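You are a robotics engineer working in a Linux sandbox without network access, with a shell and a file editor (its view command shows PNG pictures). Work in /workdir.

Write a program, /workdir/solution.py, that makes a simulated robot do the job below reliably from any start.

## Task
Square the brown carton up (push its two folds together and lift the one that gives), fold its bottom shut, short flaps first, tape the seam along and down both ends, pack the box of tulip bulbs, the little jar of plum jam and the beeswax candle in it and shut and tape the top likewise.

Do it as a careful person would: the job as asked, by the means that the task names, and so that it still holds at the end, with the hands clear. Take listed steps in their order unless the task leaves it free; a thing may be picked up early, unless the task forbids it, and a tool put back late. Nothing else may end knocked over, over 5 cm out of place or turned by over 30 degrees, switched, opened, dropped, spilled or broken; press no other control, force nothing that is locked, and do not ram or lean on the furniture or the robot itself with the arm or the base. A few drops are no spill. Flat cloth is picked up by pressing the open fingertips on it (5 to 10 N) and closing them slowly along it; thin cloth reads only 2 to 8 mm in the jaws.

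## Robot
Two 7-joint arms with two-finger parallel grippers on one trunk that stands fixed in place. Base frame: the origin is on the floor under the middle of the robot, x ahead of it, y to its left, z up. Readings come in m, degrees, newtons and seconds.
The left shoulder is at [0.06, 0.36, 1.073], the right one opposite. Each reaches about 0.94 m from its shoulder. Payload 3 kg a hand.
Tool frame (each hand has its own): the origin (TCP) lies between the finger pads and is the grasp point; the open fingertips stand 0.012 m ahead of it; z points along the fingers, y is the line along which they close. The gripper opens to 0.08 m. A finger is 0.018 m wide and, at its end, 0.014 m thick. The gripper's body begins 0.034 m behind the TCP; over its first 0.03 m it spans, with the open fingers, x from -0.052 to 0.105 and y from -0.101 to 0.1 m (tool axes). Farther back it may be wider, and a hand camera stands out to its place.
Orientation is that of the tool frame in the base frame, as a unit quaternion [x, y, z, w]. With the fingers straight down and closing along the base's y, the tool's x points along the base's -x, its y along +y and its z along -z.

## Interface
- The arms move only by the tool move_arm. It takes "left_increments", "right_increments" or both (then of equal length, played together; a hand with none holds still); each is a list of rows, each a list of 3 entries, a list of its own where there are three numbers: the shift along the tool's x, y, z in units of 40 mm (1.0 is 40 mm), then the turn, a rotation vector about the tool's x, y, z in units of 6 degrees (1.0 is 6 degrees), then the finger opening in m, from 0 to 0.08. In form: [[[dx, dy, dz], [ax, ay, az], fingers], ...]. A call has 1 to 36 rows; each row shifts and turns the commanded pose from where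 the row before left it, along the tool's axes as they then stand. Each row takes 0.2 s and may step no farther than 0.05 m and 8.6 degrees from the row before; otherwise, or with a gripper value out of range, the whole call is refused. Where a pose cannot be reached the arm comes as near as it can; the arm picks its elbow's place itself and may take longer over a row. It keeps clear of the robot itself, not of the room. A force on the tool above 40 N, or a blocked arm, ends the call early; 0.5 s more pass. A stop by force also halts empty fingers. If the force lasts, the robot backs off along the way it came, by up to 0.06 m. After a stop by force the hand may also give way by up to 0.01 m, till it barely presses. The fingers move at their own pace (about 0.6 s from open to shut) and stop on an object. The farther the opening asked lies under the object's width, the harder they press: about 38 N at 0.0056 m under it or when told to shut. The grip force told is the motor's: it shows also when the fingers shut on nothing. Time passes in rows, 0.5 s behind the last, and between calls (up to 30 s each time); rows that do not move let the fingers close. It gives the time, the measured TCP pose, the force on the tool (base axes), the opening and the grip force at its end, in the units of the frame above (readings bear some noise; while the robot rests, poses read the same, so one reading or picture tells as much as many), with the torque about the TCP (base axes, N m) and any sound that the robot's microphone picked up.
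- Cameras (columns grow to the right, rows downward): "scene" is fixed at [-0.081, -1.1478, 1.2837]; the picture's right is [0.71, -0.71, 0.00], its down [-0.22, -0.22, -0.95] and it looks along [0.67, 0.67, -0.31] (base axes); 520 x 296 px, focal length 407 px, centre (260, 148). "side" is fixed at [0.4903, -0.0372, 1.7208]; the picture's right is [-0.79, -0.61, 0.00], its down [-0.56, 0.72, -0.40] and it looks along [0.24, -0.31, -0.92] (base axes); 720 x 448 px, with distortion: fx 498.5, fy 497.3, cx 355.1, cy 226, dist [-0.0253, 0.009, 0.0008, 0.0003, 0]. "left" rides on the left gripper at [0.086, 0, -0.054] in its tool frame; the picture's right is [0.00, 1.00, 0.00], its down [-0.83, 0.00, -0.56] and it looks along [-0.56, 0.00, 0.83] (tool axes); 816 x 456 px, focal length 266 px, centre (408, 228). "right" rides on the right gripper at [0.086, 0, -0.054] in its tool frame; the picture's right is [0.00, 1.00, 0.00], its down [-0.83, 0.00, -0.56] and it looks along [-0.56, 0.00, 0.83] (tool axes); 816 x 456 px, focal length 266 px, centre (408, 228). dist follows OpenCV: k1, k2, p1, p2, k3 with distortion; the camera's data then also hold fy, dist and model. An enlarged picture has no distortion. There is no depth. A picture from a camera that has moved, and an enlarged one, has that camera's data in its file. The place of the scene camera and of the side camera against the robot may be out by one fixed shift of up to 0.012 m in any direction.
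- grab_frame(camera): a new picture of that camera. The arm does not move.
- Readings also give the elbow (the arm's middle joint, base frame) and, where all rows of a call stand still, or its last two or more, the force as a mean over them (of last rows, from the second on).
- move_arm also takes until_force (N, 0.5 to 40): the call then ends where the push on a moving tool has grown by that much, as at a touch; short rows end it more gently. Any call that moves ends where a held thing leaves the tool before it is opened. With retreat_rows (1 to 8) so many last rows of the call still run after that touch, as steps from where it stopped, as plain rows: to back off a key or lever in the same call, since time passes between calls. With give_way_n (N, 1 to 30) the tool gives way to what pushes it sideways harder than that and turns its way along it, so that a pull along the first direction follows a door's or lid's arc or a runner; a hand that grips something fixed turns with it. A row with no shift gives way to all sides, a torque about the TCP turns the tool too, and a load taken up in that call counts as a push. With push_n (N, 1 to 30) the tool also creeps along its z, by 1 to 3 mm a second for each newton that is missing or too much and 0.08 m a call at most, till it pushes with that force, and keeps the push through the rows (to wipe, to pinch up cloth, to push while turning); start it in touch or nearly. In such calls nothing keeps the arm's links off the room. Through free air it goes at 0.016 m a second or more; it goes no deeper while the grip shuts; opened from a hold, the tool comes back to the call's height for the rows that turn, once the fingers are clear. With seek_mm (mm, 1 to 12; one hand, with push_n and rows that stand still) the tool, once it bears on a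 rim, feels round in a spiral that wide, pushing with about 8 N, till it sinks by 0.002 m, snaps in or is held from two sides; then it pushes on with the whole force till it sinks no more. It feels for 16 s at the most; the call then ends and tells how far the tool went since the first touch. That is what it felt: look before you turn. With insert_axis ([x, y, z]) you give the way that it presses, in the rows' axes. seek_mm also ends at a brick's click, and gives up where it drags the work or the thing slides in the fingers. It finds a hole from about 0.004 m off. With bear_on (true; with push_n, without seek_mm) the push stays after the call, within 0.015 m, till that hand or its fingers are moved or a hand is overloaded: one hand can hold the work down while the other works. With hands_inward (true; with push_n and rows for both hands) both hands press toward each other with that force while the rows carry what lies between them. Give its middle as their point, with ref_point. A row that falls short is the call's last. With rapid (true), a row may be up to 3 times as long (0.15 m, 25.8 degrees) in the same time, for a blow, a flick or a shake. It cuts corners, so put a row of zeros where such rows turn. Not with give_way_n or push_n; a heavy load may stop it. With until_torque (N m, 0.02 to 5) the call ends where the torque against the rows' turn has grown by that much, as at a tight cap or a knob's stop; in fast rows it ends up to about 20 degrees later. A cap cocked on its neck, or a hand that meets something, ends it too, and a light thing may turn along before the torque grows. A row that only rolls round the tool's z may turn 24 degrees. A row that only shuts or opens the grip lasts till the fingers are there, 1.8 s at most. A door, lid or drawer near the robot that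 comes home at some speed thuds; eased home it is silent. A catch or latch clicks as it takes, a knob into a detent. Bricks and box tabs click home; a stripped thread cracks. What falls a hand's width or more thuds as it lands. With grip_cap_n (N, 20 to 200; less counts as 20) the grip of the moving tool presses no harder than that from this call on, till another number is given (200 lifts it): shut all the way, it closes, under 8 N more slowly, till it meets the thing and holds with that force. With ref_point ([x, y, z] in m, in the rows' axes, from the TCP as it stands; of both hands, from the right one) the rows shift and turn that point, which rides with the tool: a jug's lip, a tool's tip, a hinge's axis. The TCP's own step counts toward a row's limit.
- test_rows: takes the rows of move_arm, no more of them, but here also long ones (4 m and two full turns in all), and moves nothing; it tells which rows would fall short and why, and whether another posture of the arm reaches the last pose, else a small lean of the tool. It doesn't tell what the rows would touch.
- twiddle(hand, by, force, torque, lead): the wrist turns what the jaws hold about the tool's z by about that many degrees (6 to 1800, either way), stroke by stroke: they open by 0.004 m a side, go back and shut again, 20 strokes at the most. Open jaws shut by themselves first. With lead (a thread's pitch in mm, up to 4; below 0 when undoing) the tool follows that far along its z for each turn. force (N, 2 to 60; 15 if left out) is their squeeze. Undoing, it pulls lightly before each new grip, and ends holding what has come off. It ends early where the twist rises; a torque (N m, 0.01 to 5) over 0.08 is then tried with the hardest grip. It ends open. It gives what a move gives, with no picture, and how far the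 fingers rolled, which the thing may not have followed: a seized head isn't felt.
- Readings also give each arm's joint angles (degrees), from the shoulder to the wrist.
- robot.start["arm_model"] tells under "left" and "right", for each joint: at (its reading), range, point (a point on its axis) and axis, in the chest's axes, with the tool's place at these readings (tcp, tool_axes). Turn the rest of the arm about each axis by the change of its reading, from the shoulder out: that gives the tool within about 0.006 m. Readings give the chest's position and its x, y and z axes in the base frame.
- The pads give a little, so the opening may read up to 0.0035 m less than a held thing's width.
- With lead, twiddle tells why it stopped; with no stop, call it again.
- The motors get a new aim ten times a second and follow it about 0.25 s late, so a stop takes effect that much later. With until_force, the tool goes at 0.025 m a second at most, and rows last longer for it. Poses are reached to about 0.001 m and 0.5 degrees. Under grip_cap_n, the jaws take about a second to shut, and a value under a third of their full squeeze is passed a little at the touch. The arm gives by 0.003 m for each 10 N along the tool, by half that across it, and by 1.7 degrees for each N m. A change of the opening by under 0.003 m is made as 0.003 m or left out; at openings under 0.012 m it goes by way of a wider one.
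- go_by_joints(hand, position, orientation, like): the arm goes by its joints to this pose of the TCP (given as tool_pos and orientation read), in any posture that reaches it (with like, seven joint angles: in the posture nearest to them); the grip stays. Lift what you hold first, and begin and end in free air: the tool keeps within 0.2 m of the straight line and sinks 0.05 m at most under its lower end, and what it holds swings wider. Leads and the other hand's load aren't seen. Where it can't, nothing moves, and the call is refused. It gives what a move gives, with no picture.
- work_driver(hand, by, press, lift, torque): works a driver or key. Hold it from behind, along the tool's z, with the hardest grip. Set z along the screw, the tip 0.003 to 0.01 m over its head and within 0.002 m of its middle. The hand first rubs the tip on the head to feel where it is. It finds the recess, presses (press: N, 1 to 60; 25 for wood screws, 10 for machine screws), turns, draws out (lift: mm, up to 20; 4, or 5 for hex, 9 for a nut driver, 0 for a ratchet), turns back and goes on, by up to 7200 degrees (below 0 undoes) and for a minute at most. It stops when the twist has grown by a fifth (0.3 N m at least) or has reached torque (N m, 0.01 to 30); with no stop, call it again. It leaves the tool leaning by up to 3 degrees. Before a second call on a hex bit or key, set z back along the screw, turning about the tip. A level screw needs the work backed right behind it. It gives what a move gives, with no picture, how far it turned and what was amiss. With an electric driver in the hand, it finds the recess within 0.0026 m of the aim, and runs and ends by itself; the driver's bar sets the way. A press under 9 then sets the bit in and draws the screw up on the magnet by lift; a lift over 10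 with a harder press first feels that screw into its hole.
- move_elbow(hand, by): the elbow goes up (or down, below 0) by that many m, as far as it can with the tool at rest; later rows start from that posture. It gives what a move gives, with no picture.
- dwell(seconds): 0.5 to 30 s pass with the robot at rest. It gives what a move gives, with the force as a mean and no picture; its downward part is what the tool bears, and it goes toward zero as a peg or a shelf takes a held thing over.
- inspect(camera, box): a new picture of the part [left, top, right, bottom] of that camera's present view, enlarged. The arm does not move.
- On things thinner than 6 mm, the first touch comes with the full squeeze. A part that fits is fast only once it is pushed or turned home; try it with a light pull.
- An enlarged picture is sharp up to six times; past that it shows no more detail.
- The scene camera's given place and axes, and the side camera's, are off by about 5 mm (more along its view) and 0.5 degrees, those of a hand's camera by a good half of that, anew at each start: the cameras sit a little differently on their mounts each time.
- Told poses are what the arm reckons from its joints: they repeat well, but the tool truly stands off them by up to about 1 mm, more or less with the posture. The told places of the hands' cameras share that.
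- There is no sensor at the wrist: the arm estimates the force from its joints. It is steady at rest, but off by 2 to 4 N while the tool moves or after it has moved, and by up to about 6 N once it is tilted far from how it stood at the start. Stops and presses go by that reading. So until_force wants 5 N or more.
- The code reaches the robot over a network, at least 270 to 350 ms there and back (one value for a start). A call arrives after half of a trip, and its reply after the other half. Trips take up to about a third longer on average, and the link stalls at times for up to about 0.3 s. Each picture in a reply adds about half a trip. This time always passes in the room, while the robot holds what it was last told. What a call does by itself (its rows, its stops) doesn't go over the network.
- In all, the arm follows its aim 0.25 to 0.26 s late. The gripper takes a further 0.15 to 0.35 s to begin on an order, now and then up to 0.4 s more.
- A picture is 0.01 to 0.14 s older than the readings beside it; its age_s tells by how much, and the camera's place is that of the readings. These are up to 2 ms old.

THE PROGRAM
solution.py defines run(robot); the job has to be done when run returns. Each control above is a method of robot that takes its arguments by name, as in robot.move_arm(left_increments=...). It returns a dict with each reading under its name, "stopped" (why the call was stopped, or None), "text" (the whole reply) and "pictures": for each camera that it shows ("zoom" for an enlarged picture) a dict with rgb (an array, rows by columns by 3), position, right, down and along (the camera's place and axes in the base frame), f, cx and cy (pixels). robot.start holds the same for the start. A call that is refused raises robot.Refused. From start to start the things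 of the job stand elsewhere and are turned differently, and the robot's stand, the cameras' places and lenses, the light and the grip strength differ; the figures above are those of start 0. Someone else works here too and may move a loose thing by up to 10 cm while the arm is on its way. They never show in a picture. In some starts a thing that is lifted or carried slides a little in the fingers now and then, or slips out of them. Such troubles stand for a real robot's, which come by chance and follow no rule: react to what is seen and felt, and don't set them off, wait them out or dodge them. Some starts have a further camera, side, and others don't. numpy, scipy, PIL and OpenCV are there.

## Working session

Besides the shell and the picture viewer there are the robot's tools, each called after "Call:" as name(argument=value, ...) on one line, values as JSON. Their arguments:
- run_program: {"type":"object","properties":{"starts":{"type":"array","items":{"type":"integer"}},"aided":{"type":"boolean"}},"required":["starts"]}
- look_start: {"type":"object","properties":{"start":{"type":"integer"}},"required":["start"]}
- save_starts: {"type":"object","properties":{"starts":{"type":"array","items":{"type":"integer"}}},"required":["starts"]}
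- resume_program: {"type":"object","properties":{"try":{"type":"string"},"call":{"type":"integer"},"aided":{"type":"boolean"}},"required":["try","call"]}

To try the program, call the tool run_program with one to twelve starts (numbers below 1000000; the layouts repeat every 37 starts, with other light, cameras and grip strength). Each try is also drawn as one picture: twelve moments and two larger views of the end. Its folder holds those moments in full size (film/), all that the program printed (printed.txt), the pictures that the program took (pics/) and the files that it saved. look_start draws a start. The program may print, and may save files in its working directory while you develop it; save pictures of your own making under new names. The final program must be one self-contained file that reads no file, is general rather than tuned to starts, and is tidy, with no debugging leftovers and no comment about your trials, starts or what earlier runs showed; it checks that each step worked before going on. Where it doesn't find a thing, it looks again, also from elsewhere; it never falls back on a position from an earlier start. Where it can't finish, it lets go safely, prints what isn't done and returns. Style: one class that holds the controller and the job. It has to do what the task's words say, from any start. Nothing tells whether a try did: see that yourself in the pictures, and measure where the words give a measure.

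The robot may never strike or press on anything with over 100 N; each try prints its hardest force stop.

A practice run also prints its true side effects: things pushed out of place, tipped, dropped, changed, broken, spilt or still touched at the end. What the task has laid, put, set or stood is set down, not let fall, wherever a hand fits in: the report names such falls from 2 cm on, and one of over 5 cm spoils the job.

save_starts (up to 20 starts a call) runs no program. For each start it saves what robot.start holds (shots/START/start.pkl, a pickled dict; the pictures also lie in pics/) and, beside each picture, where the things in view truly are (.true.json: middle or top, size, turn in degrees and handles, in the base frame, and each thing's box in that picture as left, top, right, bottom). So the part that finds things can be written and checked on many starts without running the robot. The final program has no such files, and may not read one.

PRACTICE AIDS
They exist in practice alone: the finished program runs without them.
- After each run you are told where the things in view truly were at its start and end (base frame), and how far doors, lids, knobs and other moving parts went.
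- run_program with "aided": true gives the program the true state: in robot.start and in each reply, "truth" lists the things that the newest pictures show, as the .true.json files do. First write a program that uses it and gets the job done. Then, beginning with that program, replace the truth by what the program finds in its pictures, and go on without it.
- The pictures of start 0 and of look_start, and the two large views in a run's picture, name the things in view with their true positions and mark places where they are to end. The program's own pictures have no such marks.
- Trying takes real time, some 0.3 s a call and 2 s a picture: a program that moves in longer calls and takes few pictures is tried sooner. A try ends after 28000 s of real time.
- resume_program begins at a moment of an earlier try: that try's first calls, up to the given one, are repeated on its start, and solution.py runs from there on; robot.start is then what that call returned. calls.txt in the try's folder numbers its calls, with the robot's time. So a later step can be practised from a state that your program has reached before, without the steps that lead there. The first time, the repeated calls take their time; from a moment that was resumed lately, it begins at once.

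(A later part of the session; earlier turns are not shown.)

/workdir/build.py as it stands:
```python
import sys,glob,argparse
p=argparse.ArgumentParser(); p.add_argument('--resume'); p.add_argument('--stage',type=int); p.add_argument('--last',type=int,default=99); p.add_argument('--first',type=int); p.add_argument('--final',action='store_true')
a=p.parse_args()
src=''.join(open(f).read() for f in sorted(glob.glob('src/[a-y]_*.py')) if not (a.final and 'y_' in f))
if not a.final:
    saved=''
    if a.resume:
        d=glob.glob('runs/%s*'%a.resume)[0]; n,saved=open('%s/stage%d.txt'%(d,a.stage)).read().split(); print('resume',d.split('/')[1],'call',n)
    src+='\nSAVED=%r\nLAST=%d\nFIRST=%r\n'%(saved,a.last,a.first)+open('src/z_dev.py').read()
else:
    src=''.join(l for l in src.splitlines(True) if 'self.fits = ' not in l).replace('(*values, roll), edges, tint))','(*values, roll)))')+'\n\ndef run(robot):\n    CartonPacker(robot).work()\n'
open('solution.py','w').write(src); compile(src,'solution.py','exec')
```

View /workdir/tmp/v.png

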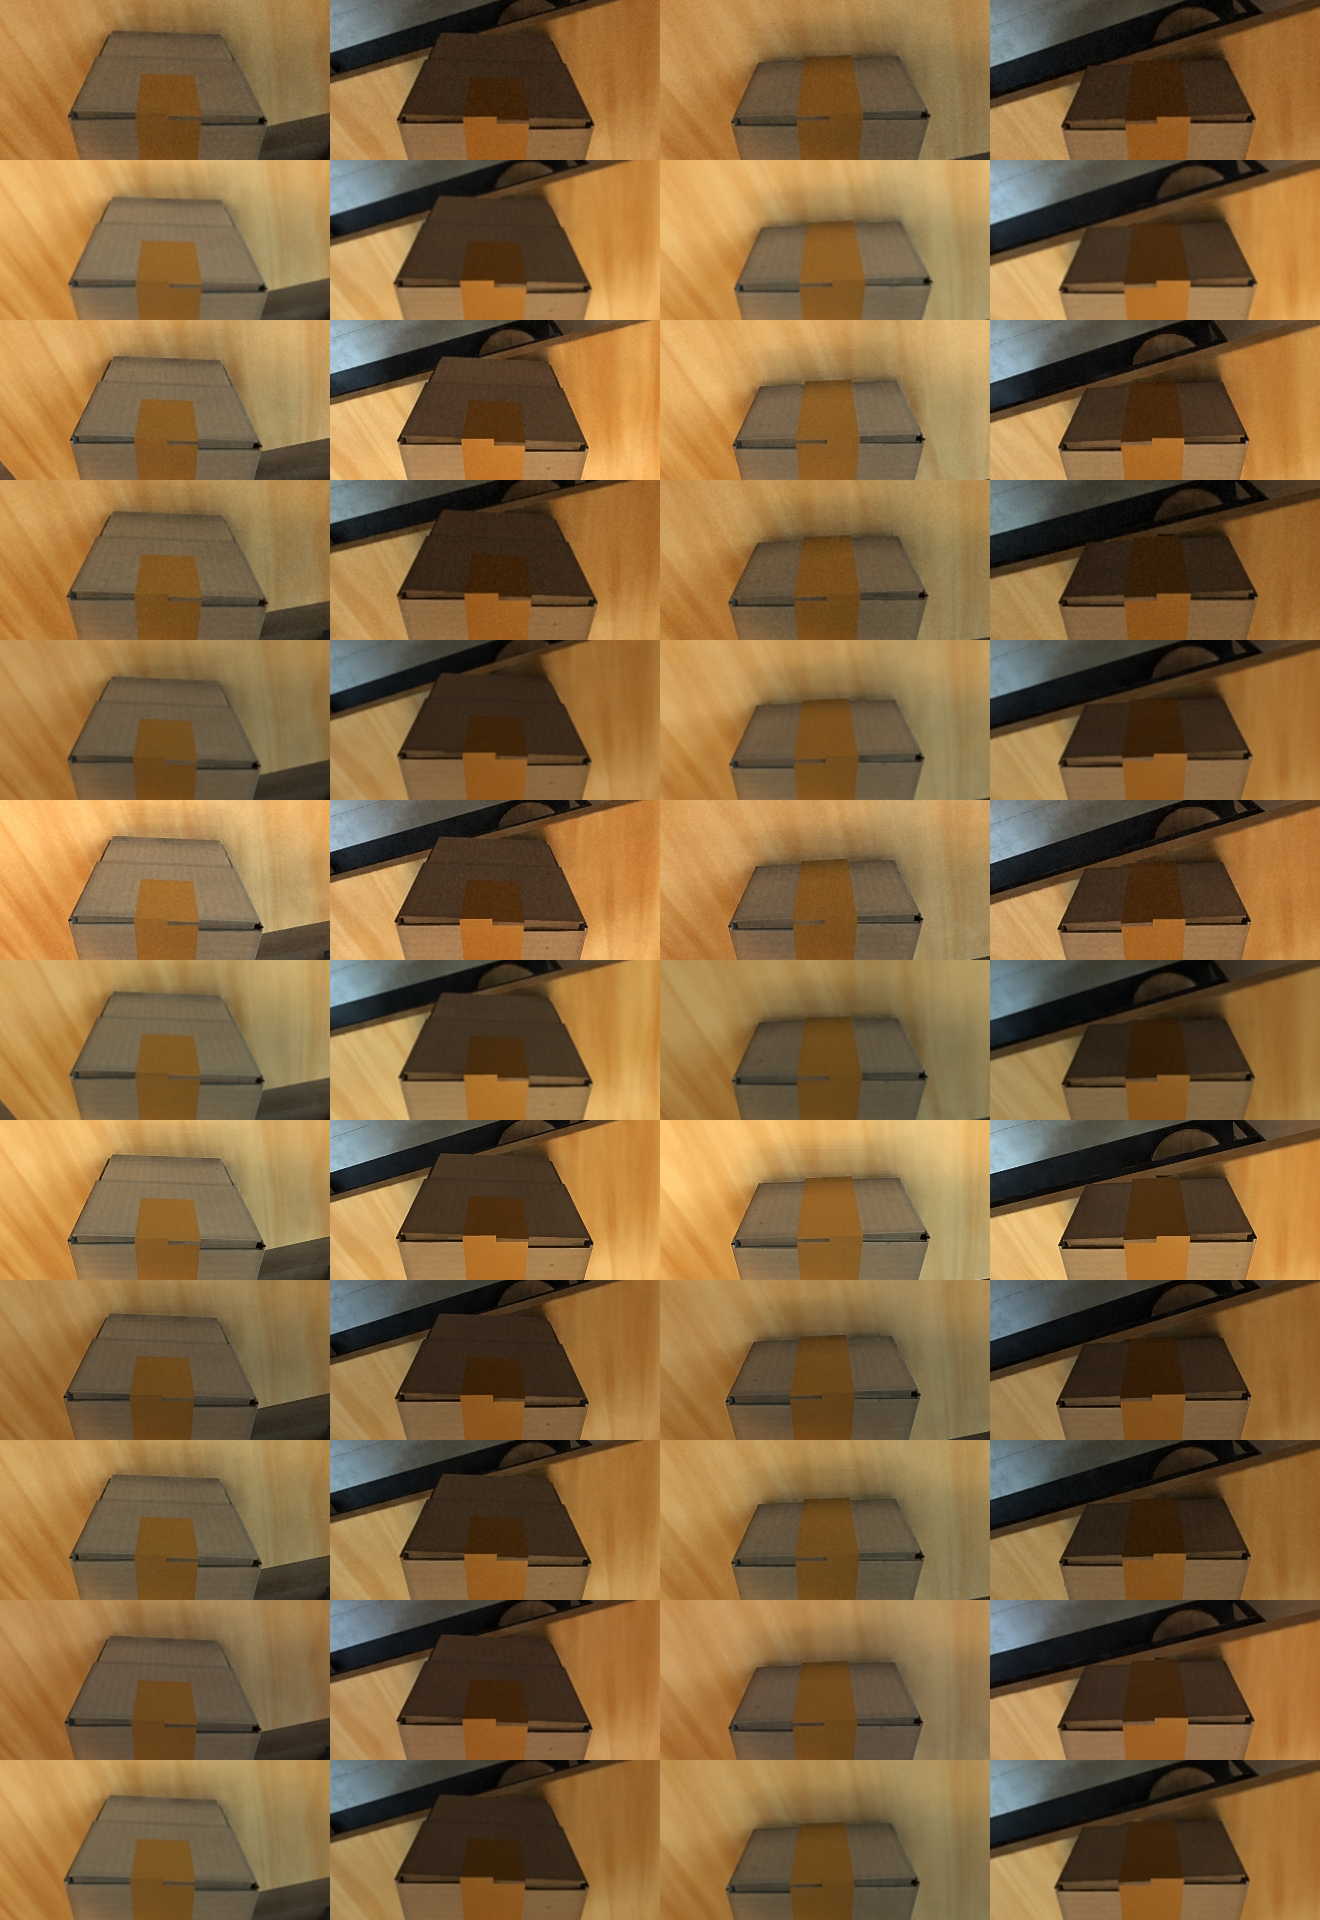

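```bash
cd /workdir; python3 build.py --last 3
```

```text
(no output)
```

Call:
run_program(starts=[135], aided=true)

```text
start 135: the program ran to its end; ended at 184 s after 71 calls; force stops 0; side effects: none; picture: runs/109_start135/film.png
truly, at the start (base frame, m): brown carton middle [0.69, -0.23, 0.772], turned -90.0 degrees; box of tulip bulbs middle [0.602, 0.012, 0.791], turned 100.0 degrees; brown carton inside top [0.648, -0.23, 0.843], turned -90.0 degrees; little jar of plum jam middle [0.69, -0.545, 0.804], turned -90.0 degrees; beeswax candle middle [0.73, -0.05, 0.797], turned -90.0 degrees; brown carton back bottom flap middle [0.607, -0.37, 0.781], turned to 0.0 degrees (shut 90.0, open 0.0); brown carton right bottom flap middle [0.611, -0.4, 0.774], turned to -0.0 degrees (shut 90.0, open 0.0); brown carton left bottom flap middle [0.611, -0.2, 0.778], turned to 0.0 degrees (shut 90.0, open 0.0); brown carton left wall middle [0.69, -0.2, 0.778], turned to 2.0 degrees (shut 90.0, open 0.0); brown carton front bottom flap middle [0.607, -0.23, 0.772], turned to 0.0 degrees (shut 90.0, open 0.0); brown carton left top flap middle [0.77, -0.2, 0.778], turned to 0.0 degrees (shut 90.0, open 0.0); brown carton back wall middle [0.69, -0.37, 0.781], turned to 178.0 degrees (shut 90.0, open 0.0); brown carton front top flap middle [0.774, -0.23, 0.772], turned to 0.0 degrees (shut 90.0, open 0.0); checked napkin middle [0.969, 0.066, 0.807], its own corners [[1.05, -0.029, 0.783], [0.895, 0.105, 0.775], [1.008, 0.147, 0.775], [1.03, 0.123, 0.775]], 23% lying open
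truly, at the end (base frame, m): brown carton middle [0.678, -0.119, 0.772], turned -91.0 degrees; box of tulip bulbs middle [0.589, -0.55, 0.791], turned 0.0 degrees; brown carton inside top [0.636, -0.118, 0.843], turned -91.0 degrees; little jar of plum jam middle [0.69, -0.545, 0.804], turned -90.0 degrees; beeswax candle middle [0.801, -0.531, 0.797], turned -119.0 degrees; brown carton right bottom flap middle [0.596, -0.22, 0.843], turned to -0.0 degrees (shut 90.0, open 0.0); brown carton right wall middle [0.676, -0.222, 0.844], turned to 89.1 degrees (shut 90.0, open 0.0); brown carton back bottom flap middle [0.594, -0.12, 0.915], turned to 0.0 degrees (shut 90.0, open 0.0); teal tape gun middle [0.731, -0.675, 0.799], turned 0.0 degrees; brown carton right top flap middle [0.756, -0.223, 0.843], turned to -0.0 degrees (shut 90.0, open 0.0); brown carton back wall middle [0.678, -0.121, 0.915], turned to 90.9 degrees (shut 90.0, open 0.0); brown carton left bottom flap middle [0.599, -0.017, 0.844], turned to 0.0 degrees (shut 90.0, open 0.0)
truly, parts that move: brown carton back bottom flap turns from 90 (shut) to 0 (open) degrees: 0 at the start, 0 to 0 on the way, 0 at the end; brown carton right bottom flap turns from 90 (shut) to 0 (open) degrees: -0 at the start, -0 to -0 on the way, -0 at the end; brown carton left bottom flap turns from 90 (shut) to 0 (open) degrees: 0 at the start, 0 to 0 on the way, 0 at the end; brown carton left wall turns from 90 (shut) to 0 (open) degrees: 2 at the start, 2 to 135 on the way, 89.1 at the end; brown carton front bottom flap turns from 90 (shut) to 0 (open) degrees: 0 at the start, 0 to 0 on the way, 0 at the end; brown carton left top flap turns from 90 (shut) to 0 (open) degrees: 0 at the start, 0 to 0 on the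 way, 0 at the end; brown carton back wall turns from 90 (shut) to 0 (open) degrees: 178 at the start, 45 to 178 on the way, 90.9 at the end; brown carton front top flap turns from 90 (shut) to 0 (open) degrees: 0 at the start, 0 to 0 on the way, 0 at the end
```

```bash
cd /workdir; python3 build.py --final; sed -n '/stage 2/,$p' runs/109_start135/log.txt | grep -v '   err' | cut -c1-200 | head -60
```

```text
=== stage 2 square the carton up call 33 real 103
#34 t98 travel>swing |R p(691 -302 930) F(0 1 0) g79.9 >> (690 -230 772) y-90.0 t0 w2 b[0 -0 0 0]
#35 t-1 approach>find_carton
SEE carton True best0 q0.30 L3412 (692 -301) -90.1 w2 [] ERR(1.6 -1.0) -0.1 w0.2 [] cpu0.2
#36 t101 square_up>lay_flat |R p(690 -300 801) F(-0 1 1) g79.9 >> (690 -230 772) y-90.0 t0 w2 b[0 ? 0 0]
#37 t103 square_up>lay_flat |R p(691 -301 795) F(-5 2 17) g79.9 >> (691 -230 772) y-90.0 t0 w2 b[0 ? 0 0]
#38 t107 square_up>lay_flat |R p(676 -182 795) F(-0 -4 13) g79.9 >> (679 -116 772) y-91.0 t0 w2 b[0 ? 0 0]
#39 t109 square_up>lay_flat |R p(672 -180 912) F(-0 1 -1) g79.9 >> (678 -115 772) y-91.0 t0 w2 b[0 ? 0 0]
#40 t110 lay_flat>rise |R p(673 -180 1012) F(1 2 0) g79.9 >> (678 -115 772) y-91.0 t0 w2 b[0 ? 0 0]
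#41 t-1 lay_flat>find_carton
SEE carton True best1 q0.32 L2675 (677 -186) -91.1 w2 [] ERR(0.1 -1.2) -0.0 w0.4 [] cpu0.1
#42 t115 travel>swing |L p(680 11 904) F(1 1 0) g0.0 |R p(674 -385 909) F(1 1 -1) g0.0 >> (678 -115 772) y-91.0 t0 w2 b[0 ? 0 0]
#43 t-1 approach>find_carton
#44 t-1 approach>find_carton
SEE carton True best0 q0.37 L4233 (678 -186) -90.8 w2 [] ERR(0.8 -0.9) 0.3 w0.4 [] cpu0.2
#45 t120 square_up>push_folds |L p(681 12 795) F(0 0 0) g0.0 |R p(675 -384 799) F(-0 -0 -0) g0.0 >> (678 -115 772) y-91.0 t0 w2 b[0 -0 0 0]
#46 t123 square_up>push_folds |L p(682 -7 783) F(1 10 4) g0.0 |R p(675 -366 788) F(-1 -11 -1) g0.0 >> (678 -116 772) y-91.0 t0 w2 b[0 -0 0 0]
#47 t127 square_up>push_folds |L p(684 -7 783) F(0 22 5) g0.0 |R p(676 -360 822) F(-1 -20 5) g0.0 >> (679 -116 772) y-91.0 t0 w16 b[0 -0 0 0]
#48 t133 square_up>push_folds |L p(681 2 785) F(-2 9 1) g0.0 |R p(678 -237 926) F(-2 -6 14) g0.0 >> (678 -114 776) y-90.0 t3 w86 b[0 -0 0 0]
#49 t136 square_up>push_folds |R p(675 -351 870) F(0 2 1) g0.0 >> (677 -117 772) y-91.0 t0 w32 b[0 -0 0 0]
#50 t137 bend_square>rise |R p(675 -351 969) F(0 0 0) g0.0 >> (677 -117 772) y-91.0 t0 w32 b[0 -0 0 0]
#51 t141 travel>swing |R p(675 -371 986) F(-0 0 -2) g21.1 >> (677 -117 772) y-91.0 t0 w32 b[0 -0 0 0]
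#52 t-1 bend_square>find_carton
SEE carton True best0 q0.39 L2544 (676 -186) -90.7 w32 [] ERR(0.3 1.3) 0.1 w-0.4 [] cpu0.3
#53 t145 square_up>bend_square |R p(674 -353 858) F(0 0 -2) g26.1 >> (677 -117 772) y-91.0 t0 w32 b[0 -0 0 0]
#54 t147 square_up>bend_square |R p(675 -334 852) F(1 -0 -2) g26.1 >> (677 -117 772) y-91.0 t0 w32 b[0 -0 0 0]
#55 t148 bend_square>grip |R p(674 -333 852) F(-0 -0 -3) g15.5 >> (676 -116 772) y-91.0 t0 w32 b[0 -0 0 0]
#56 t149 square_up>bend_square |R p(675 -329 851) F(0 -6 1) g15.2 >> (677 -111 772) y-91.0 t0 w31 b[0 -0 0 0]
#57 t152 square_up>bend_square |R p(675 -306 876) F(1 -5 -0) g20.1 >> (677 -112 772) y-91.0 t0 w46 b[0 -0 0 0]
#58 t154 square_up>bend_square |R p(676 -282 896) F(0 -9 2) g29.4 >> (678 -111 778) y-91.0 t4 w50 b[0 -0 0 0]
#59 t156 square_up>bend_square |R p(676 -249 910) F(-1 -5 5) g26.7 >> (678 -113 772) y-91.0 t0 w75 b[0 -0 0 0]
#60 t160 square_up>bend_square |L p(681 39 786) F(0 -2 5) g0.0 |R p(677 -172 913) F(1 0 9) g25.7 >> (678 -112 772) y-91.0 t0 w108 b[0 -0 0 0]
#61 t163 square_up>bend_square |L p(681 76 946) F(-0 0 0) g0.0 STOP row 6 (right hand): the held thing left the tool; the commanded pose is now the >> (678 -110 772) y-91.0 t0 w108 b[0 -0 0 0]
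#62 t164 square_up>bend_square |L p(680 80 1036) F(-1 1 1) g0.0 >> (678 -110 772) y-91.0 t0 w108 b[0 -0 0 0]
#63 t167 square_up>bend_square |R p(677 -136 892) F(-1 2 3) g23.4 >> (677 -119 772) y-91.0 t0 w129 b[0 -0 0 0]
#64 t168 square_up>bend_square |R p(677 -129 886) F(-1 1 0) g23.1 >> (677 -120 772) y-91.0 t0 w133 b[0 -0 0 0]
#65 t170 square_up>bend_square |R p(678 -124 883) F(-2 -3 8) g22.8 >> (678 -119 772) y-91.0 t0 w135 b[0 -0 0 0]
#66 t172 square_up>bend_square |R p(680 -119 883) F(-3 -6 19) g22.8 >> (679 -114 772) y-91.0 t0 w135 b[0 -0 0 0]
#67 t176 square_up>bend_square |R p(675 -282 917) F(0 1 -2) g22.8 >> (678 -119 772) y-91.0 t0 w89 b[0 -0 0 0]
#68 t177 square_up>bend_square |R p(675 -341 1026) F(-0 1 -2) g22.8 >> (678 -119 772) y-91.0 t0 w89 b[0 -0 0 0]
#69 t-1 bend_square>find_carton
#70 t-1 bend_square>find_carton
SEE carton True best0 q0.39 L5220 (677 -190) -90.7 w89 [] ERR(0.2 -0.9) 0.4 w-0.1 [] cpu0.5
=== end 70
#71 t184 travel>swing |L p(450 300 1100) F(2 2 1) g79.9 |R p(530 -480 1099) F(-1 1 -0) g79.9 >> (678 -119 772) y-91.0 t0 w89 b[0 -0 ? 0]
```

```bash
cd /workdir; sed -n 44,80p runs/108_start135/calls.txt | tr '\n' ';'; echo; ls runs/108_start135/pics | grep png | sed -n 10,40p | tr '\n' ' '; for d in runs/10[0-7]_*/; do [ -f $d/log.txt ] && grep -A9 "bend_square>grip" $d/log.txt | grep -v "   err" | sed -n 2,6p | sed 's/.*|R p([^)]*) //; s/>> ([^)]*) y[-0-9.]* //; s/ b\[.*//' | tr '\n' '|' && echo; done
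```

```text
44 118.9 s grab_frame;45 123.4 s move_arm;46 126.5 s move_arm;47 130.2 s move_arm;48 136.8 s move_arm;49 139.6 s move_arm;50 141.1 s move_arm;51 145.1 s move_arm;52 145.4 s grab_frame;53 148.7 s move_arm;54 150.2 s move_arm;55 151.7 s move_arm;56 152.9 s move_arm;57 155.2 s move_arm;58 157.2 s move_arm;59 159.0 s move_arm;60 160.8 s move_arm;61 162.3 s move_arm;62 164.6 s move_arm;63 168.3 s move_arm;64 168.7 s grab_frame;65 169.3 s grab_frame;66 195.6 s move_arm;67 199.2 s move_arm;68 199.5 s grab_frame;69 200.1 s grab_frame;70 203.8 s move_arm;71 206.9 s move_arm;72 212.6 s move_arm;73 215.3 s move_arm;74 216.8 s move_arm;75 220.8 s move_arm;76 221.1 s grab_frame;77 224.1 s move_arm;78 225.6 s move_arm;79 226.8 s move_arm;80 228.1 s move_arm;
014_right.png 026_right.png 029_right.png 031_right.png 043_right.png 046_right.png 054_right.png 057_left.png 058_right.png 069_right.png 083_left.png 084_right.png 088_left.png 089_right.png 098_right.png 117_left.png 118_right.png 131_left.png 133_right.png 135_left.png 136_right.png 143_left.png 144_right.png 148_right.png 156_left.png 157_right.png 160_left.png 161_right.png 176_left.png 177_right.png 179_left.png F(1 -6 4) g13.9 t0 w32|F(0 0 4) g24.5 STOP row 17 (right hand): the force on the tool passed its limit at 40 N (the readin t0 w74|FAILED (see printed) [-2.9, 54.6, 33.5, 96.7, 4.2, 24.6, -77.4] [-0.8, 28.6, 0.0, 108.0, 58.2, 61.9, -38.8]|#77 t-1 attempt>let_go|F(0 0 4) g24.3 t0 w74|
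F(0 -7 4) g14.0 t0 w33|F(-2 -6 12) g24.4 t0 w74|F(1 0 16) g25.6 t0 w107|#69 t191 square_up>bend_square |L p(675 85 1034) F(-1 -2 -2) g0.0 t0 w108|F(2 -0 6) g24.0 t0 w128|
F(1 -3 -3) g12.5 t3 w25|F(1 -5 -1) g12.9 t0 w33|F(-1 -5 5) g25.1 t0 w74|F(1 0 10) g25.5 t0 w105|#69 t186 square_up>bend_square |L p(677 86 1036) F(1 -0 0) g0.0 t0 w106|
F(1 -4 -0) g15.7 t0 w32|F(-1 -4 5) g28.1 t0 w75|F(1 2 11) g25.4 t0 w108|#68 t185 square_up>bend_square |L p(675 86 1035) F(1 -1 -3) g0.0 t0 w109|F(0 -0 1) g23.2 STOP row 2 (right hand): the held thing left the tool; the commanded pose is now the t0 w112|
F(-1 -7 3) g14.6 t0 w33|F(-2 -7 7) g25.8 t0 w73|F(-3 1 19) g27.4 t0 w100|#68 t189 square_up>bend_square |L p(674 87 1036) F(0 0 -4) g0.0 t0 w101|F(-0 -1 1) g24.1 STOP row 9 (right hand): the held thing left the tool; the commanded pose is now the t0 w127|
F(3 -6 4) g13.3 t0 w32|F(3 -7 8) g25.7 t0 w73|F(3 -3 4) g24.0 STOP row 7 (right hand): the held thing left the tool; the commanded pose is now the t0 w81|F(-2 -1 24) g26.2 t0 w100|#68 t192 square_up>bend_square |L p(674 83 1036) F(-2 1 0) g0.0 t0 w101|




F(0 -1 2) g15.2 t0 w32|F(-0 -1 -0) g19.7 t0 w45|F(-1 -5 4) g28.8 t4 w50|F(2 -2 8) g24.6 t0 w75|F(2 2 2) g24.0 STOP row 13 (right hand): the held thing left the tool; the commanded pose is now th t0 w104|
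F(1 4 -1) g13.8 t0 w31|F(1 -1 2) g14.2 t0 w32|F(1 -1 1) g19.0 t0 w45|F(1 -4 2) g27.8 t3 w51|F(-0 1 2) g22.2 STOP row 6 (right hand): the held thing left the tool; the commanded pose is now the t0 w74|
F(-2 -4 2) g15.1 t0 w32|F(-2 -5 2) g19.7 t0 w46|F(-3 -9 3) g29.4 t2 w54|F(-4 -7 9) g26.5 t0 w75|F(-2 -0 14) g26.0 t0 w106|
F(-2 -4 2) g15.1 t0 w32|F(-0 -7 0) g20.5 t1 w42|F(-3 -7 2) g31.0 t3 w52|F(-4 -4 4) g29.5 t0 w75|F(0 -2 1) g22.3 STOP row 12 (right hand): the held thing left the tool; the commanded pose is now th t0 w100|
```

```bash
cd /workdir; cmp solution.py tmp/final_3.py && echo same
```

```text
same
```

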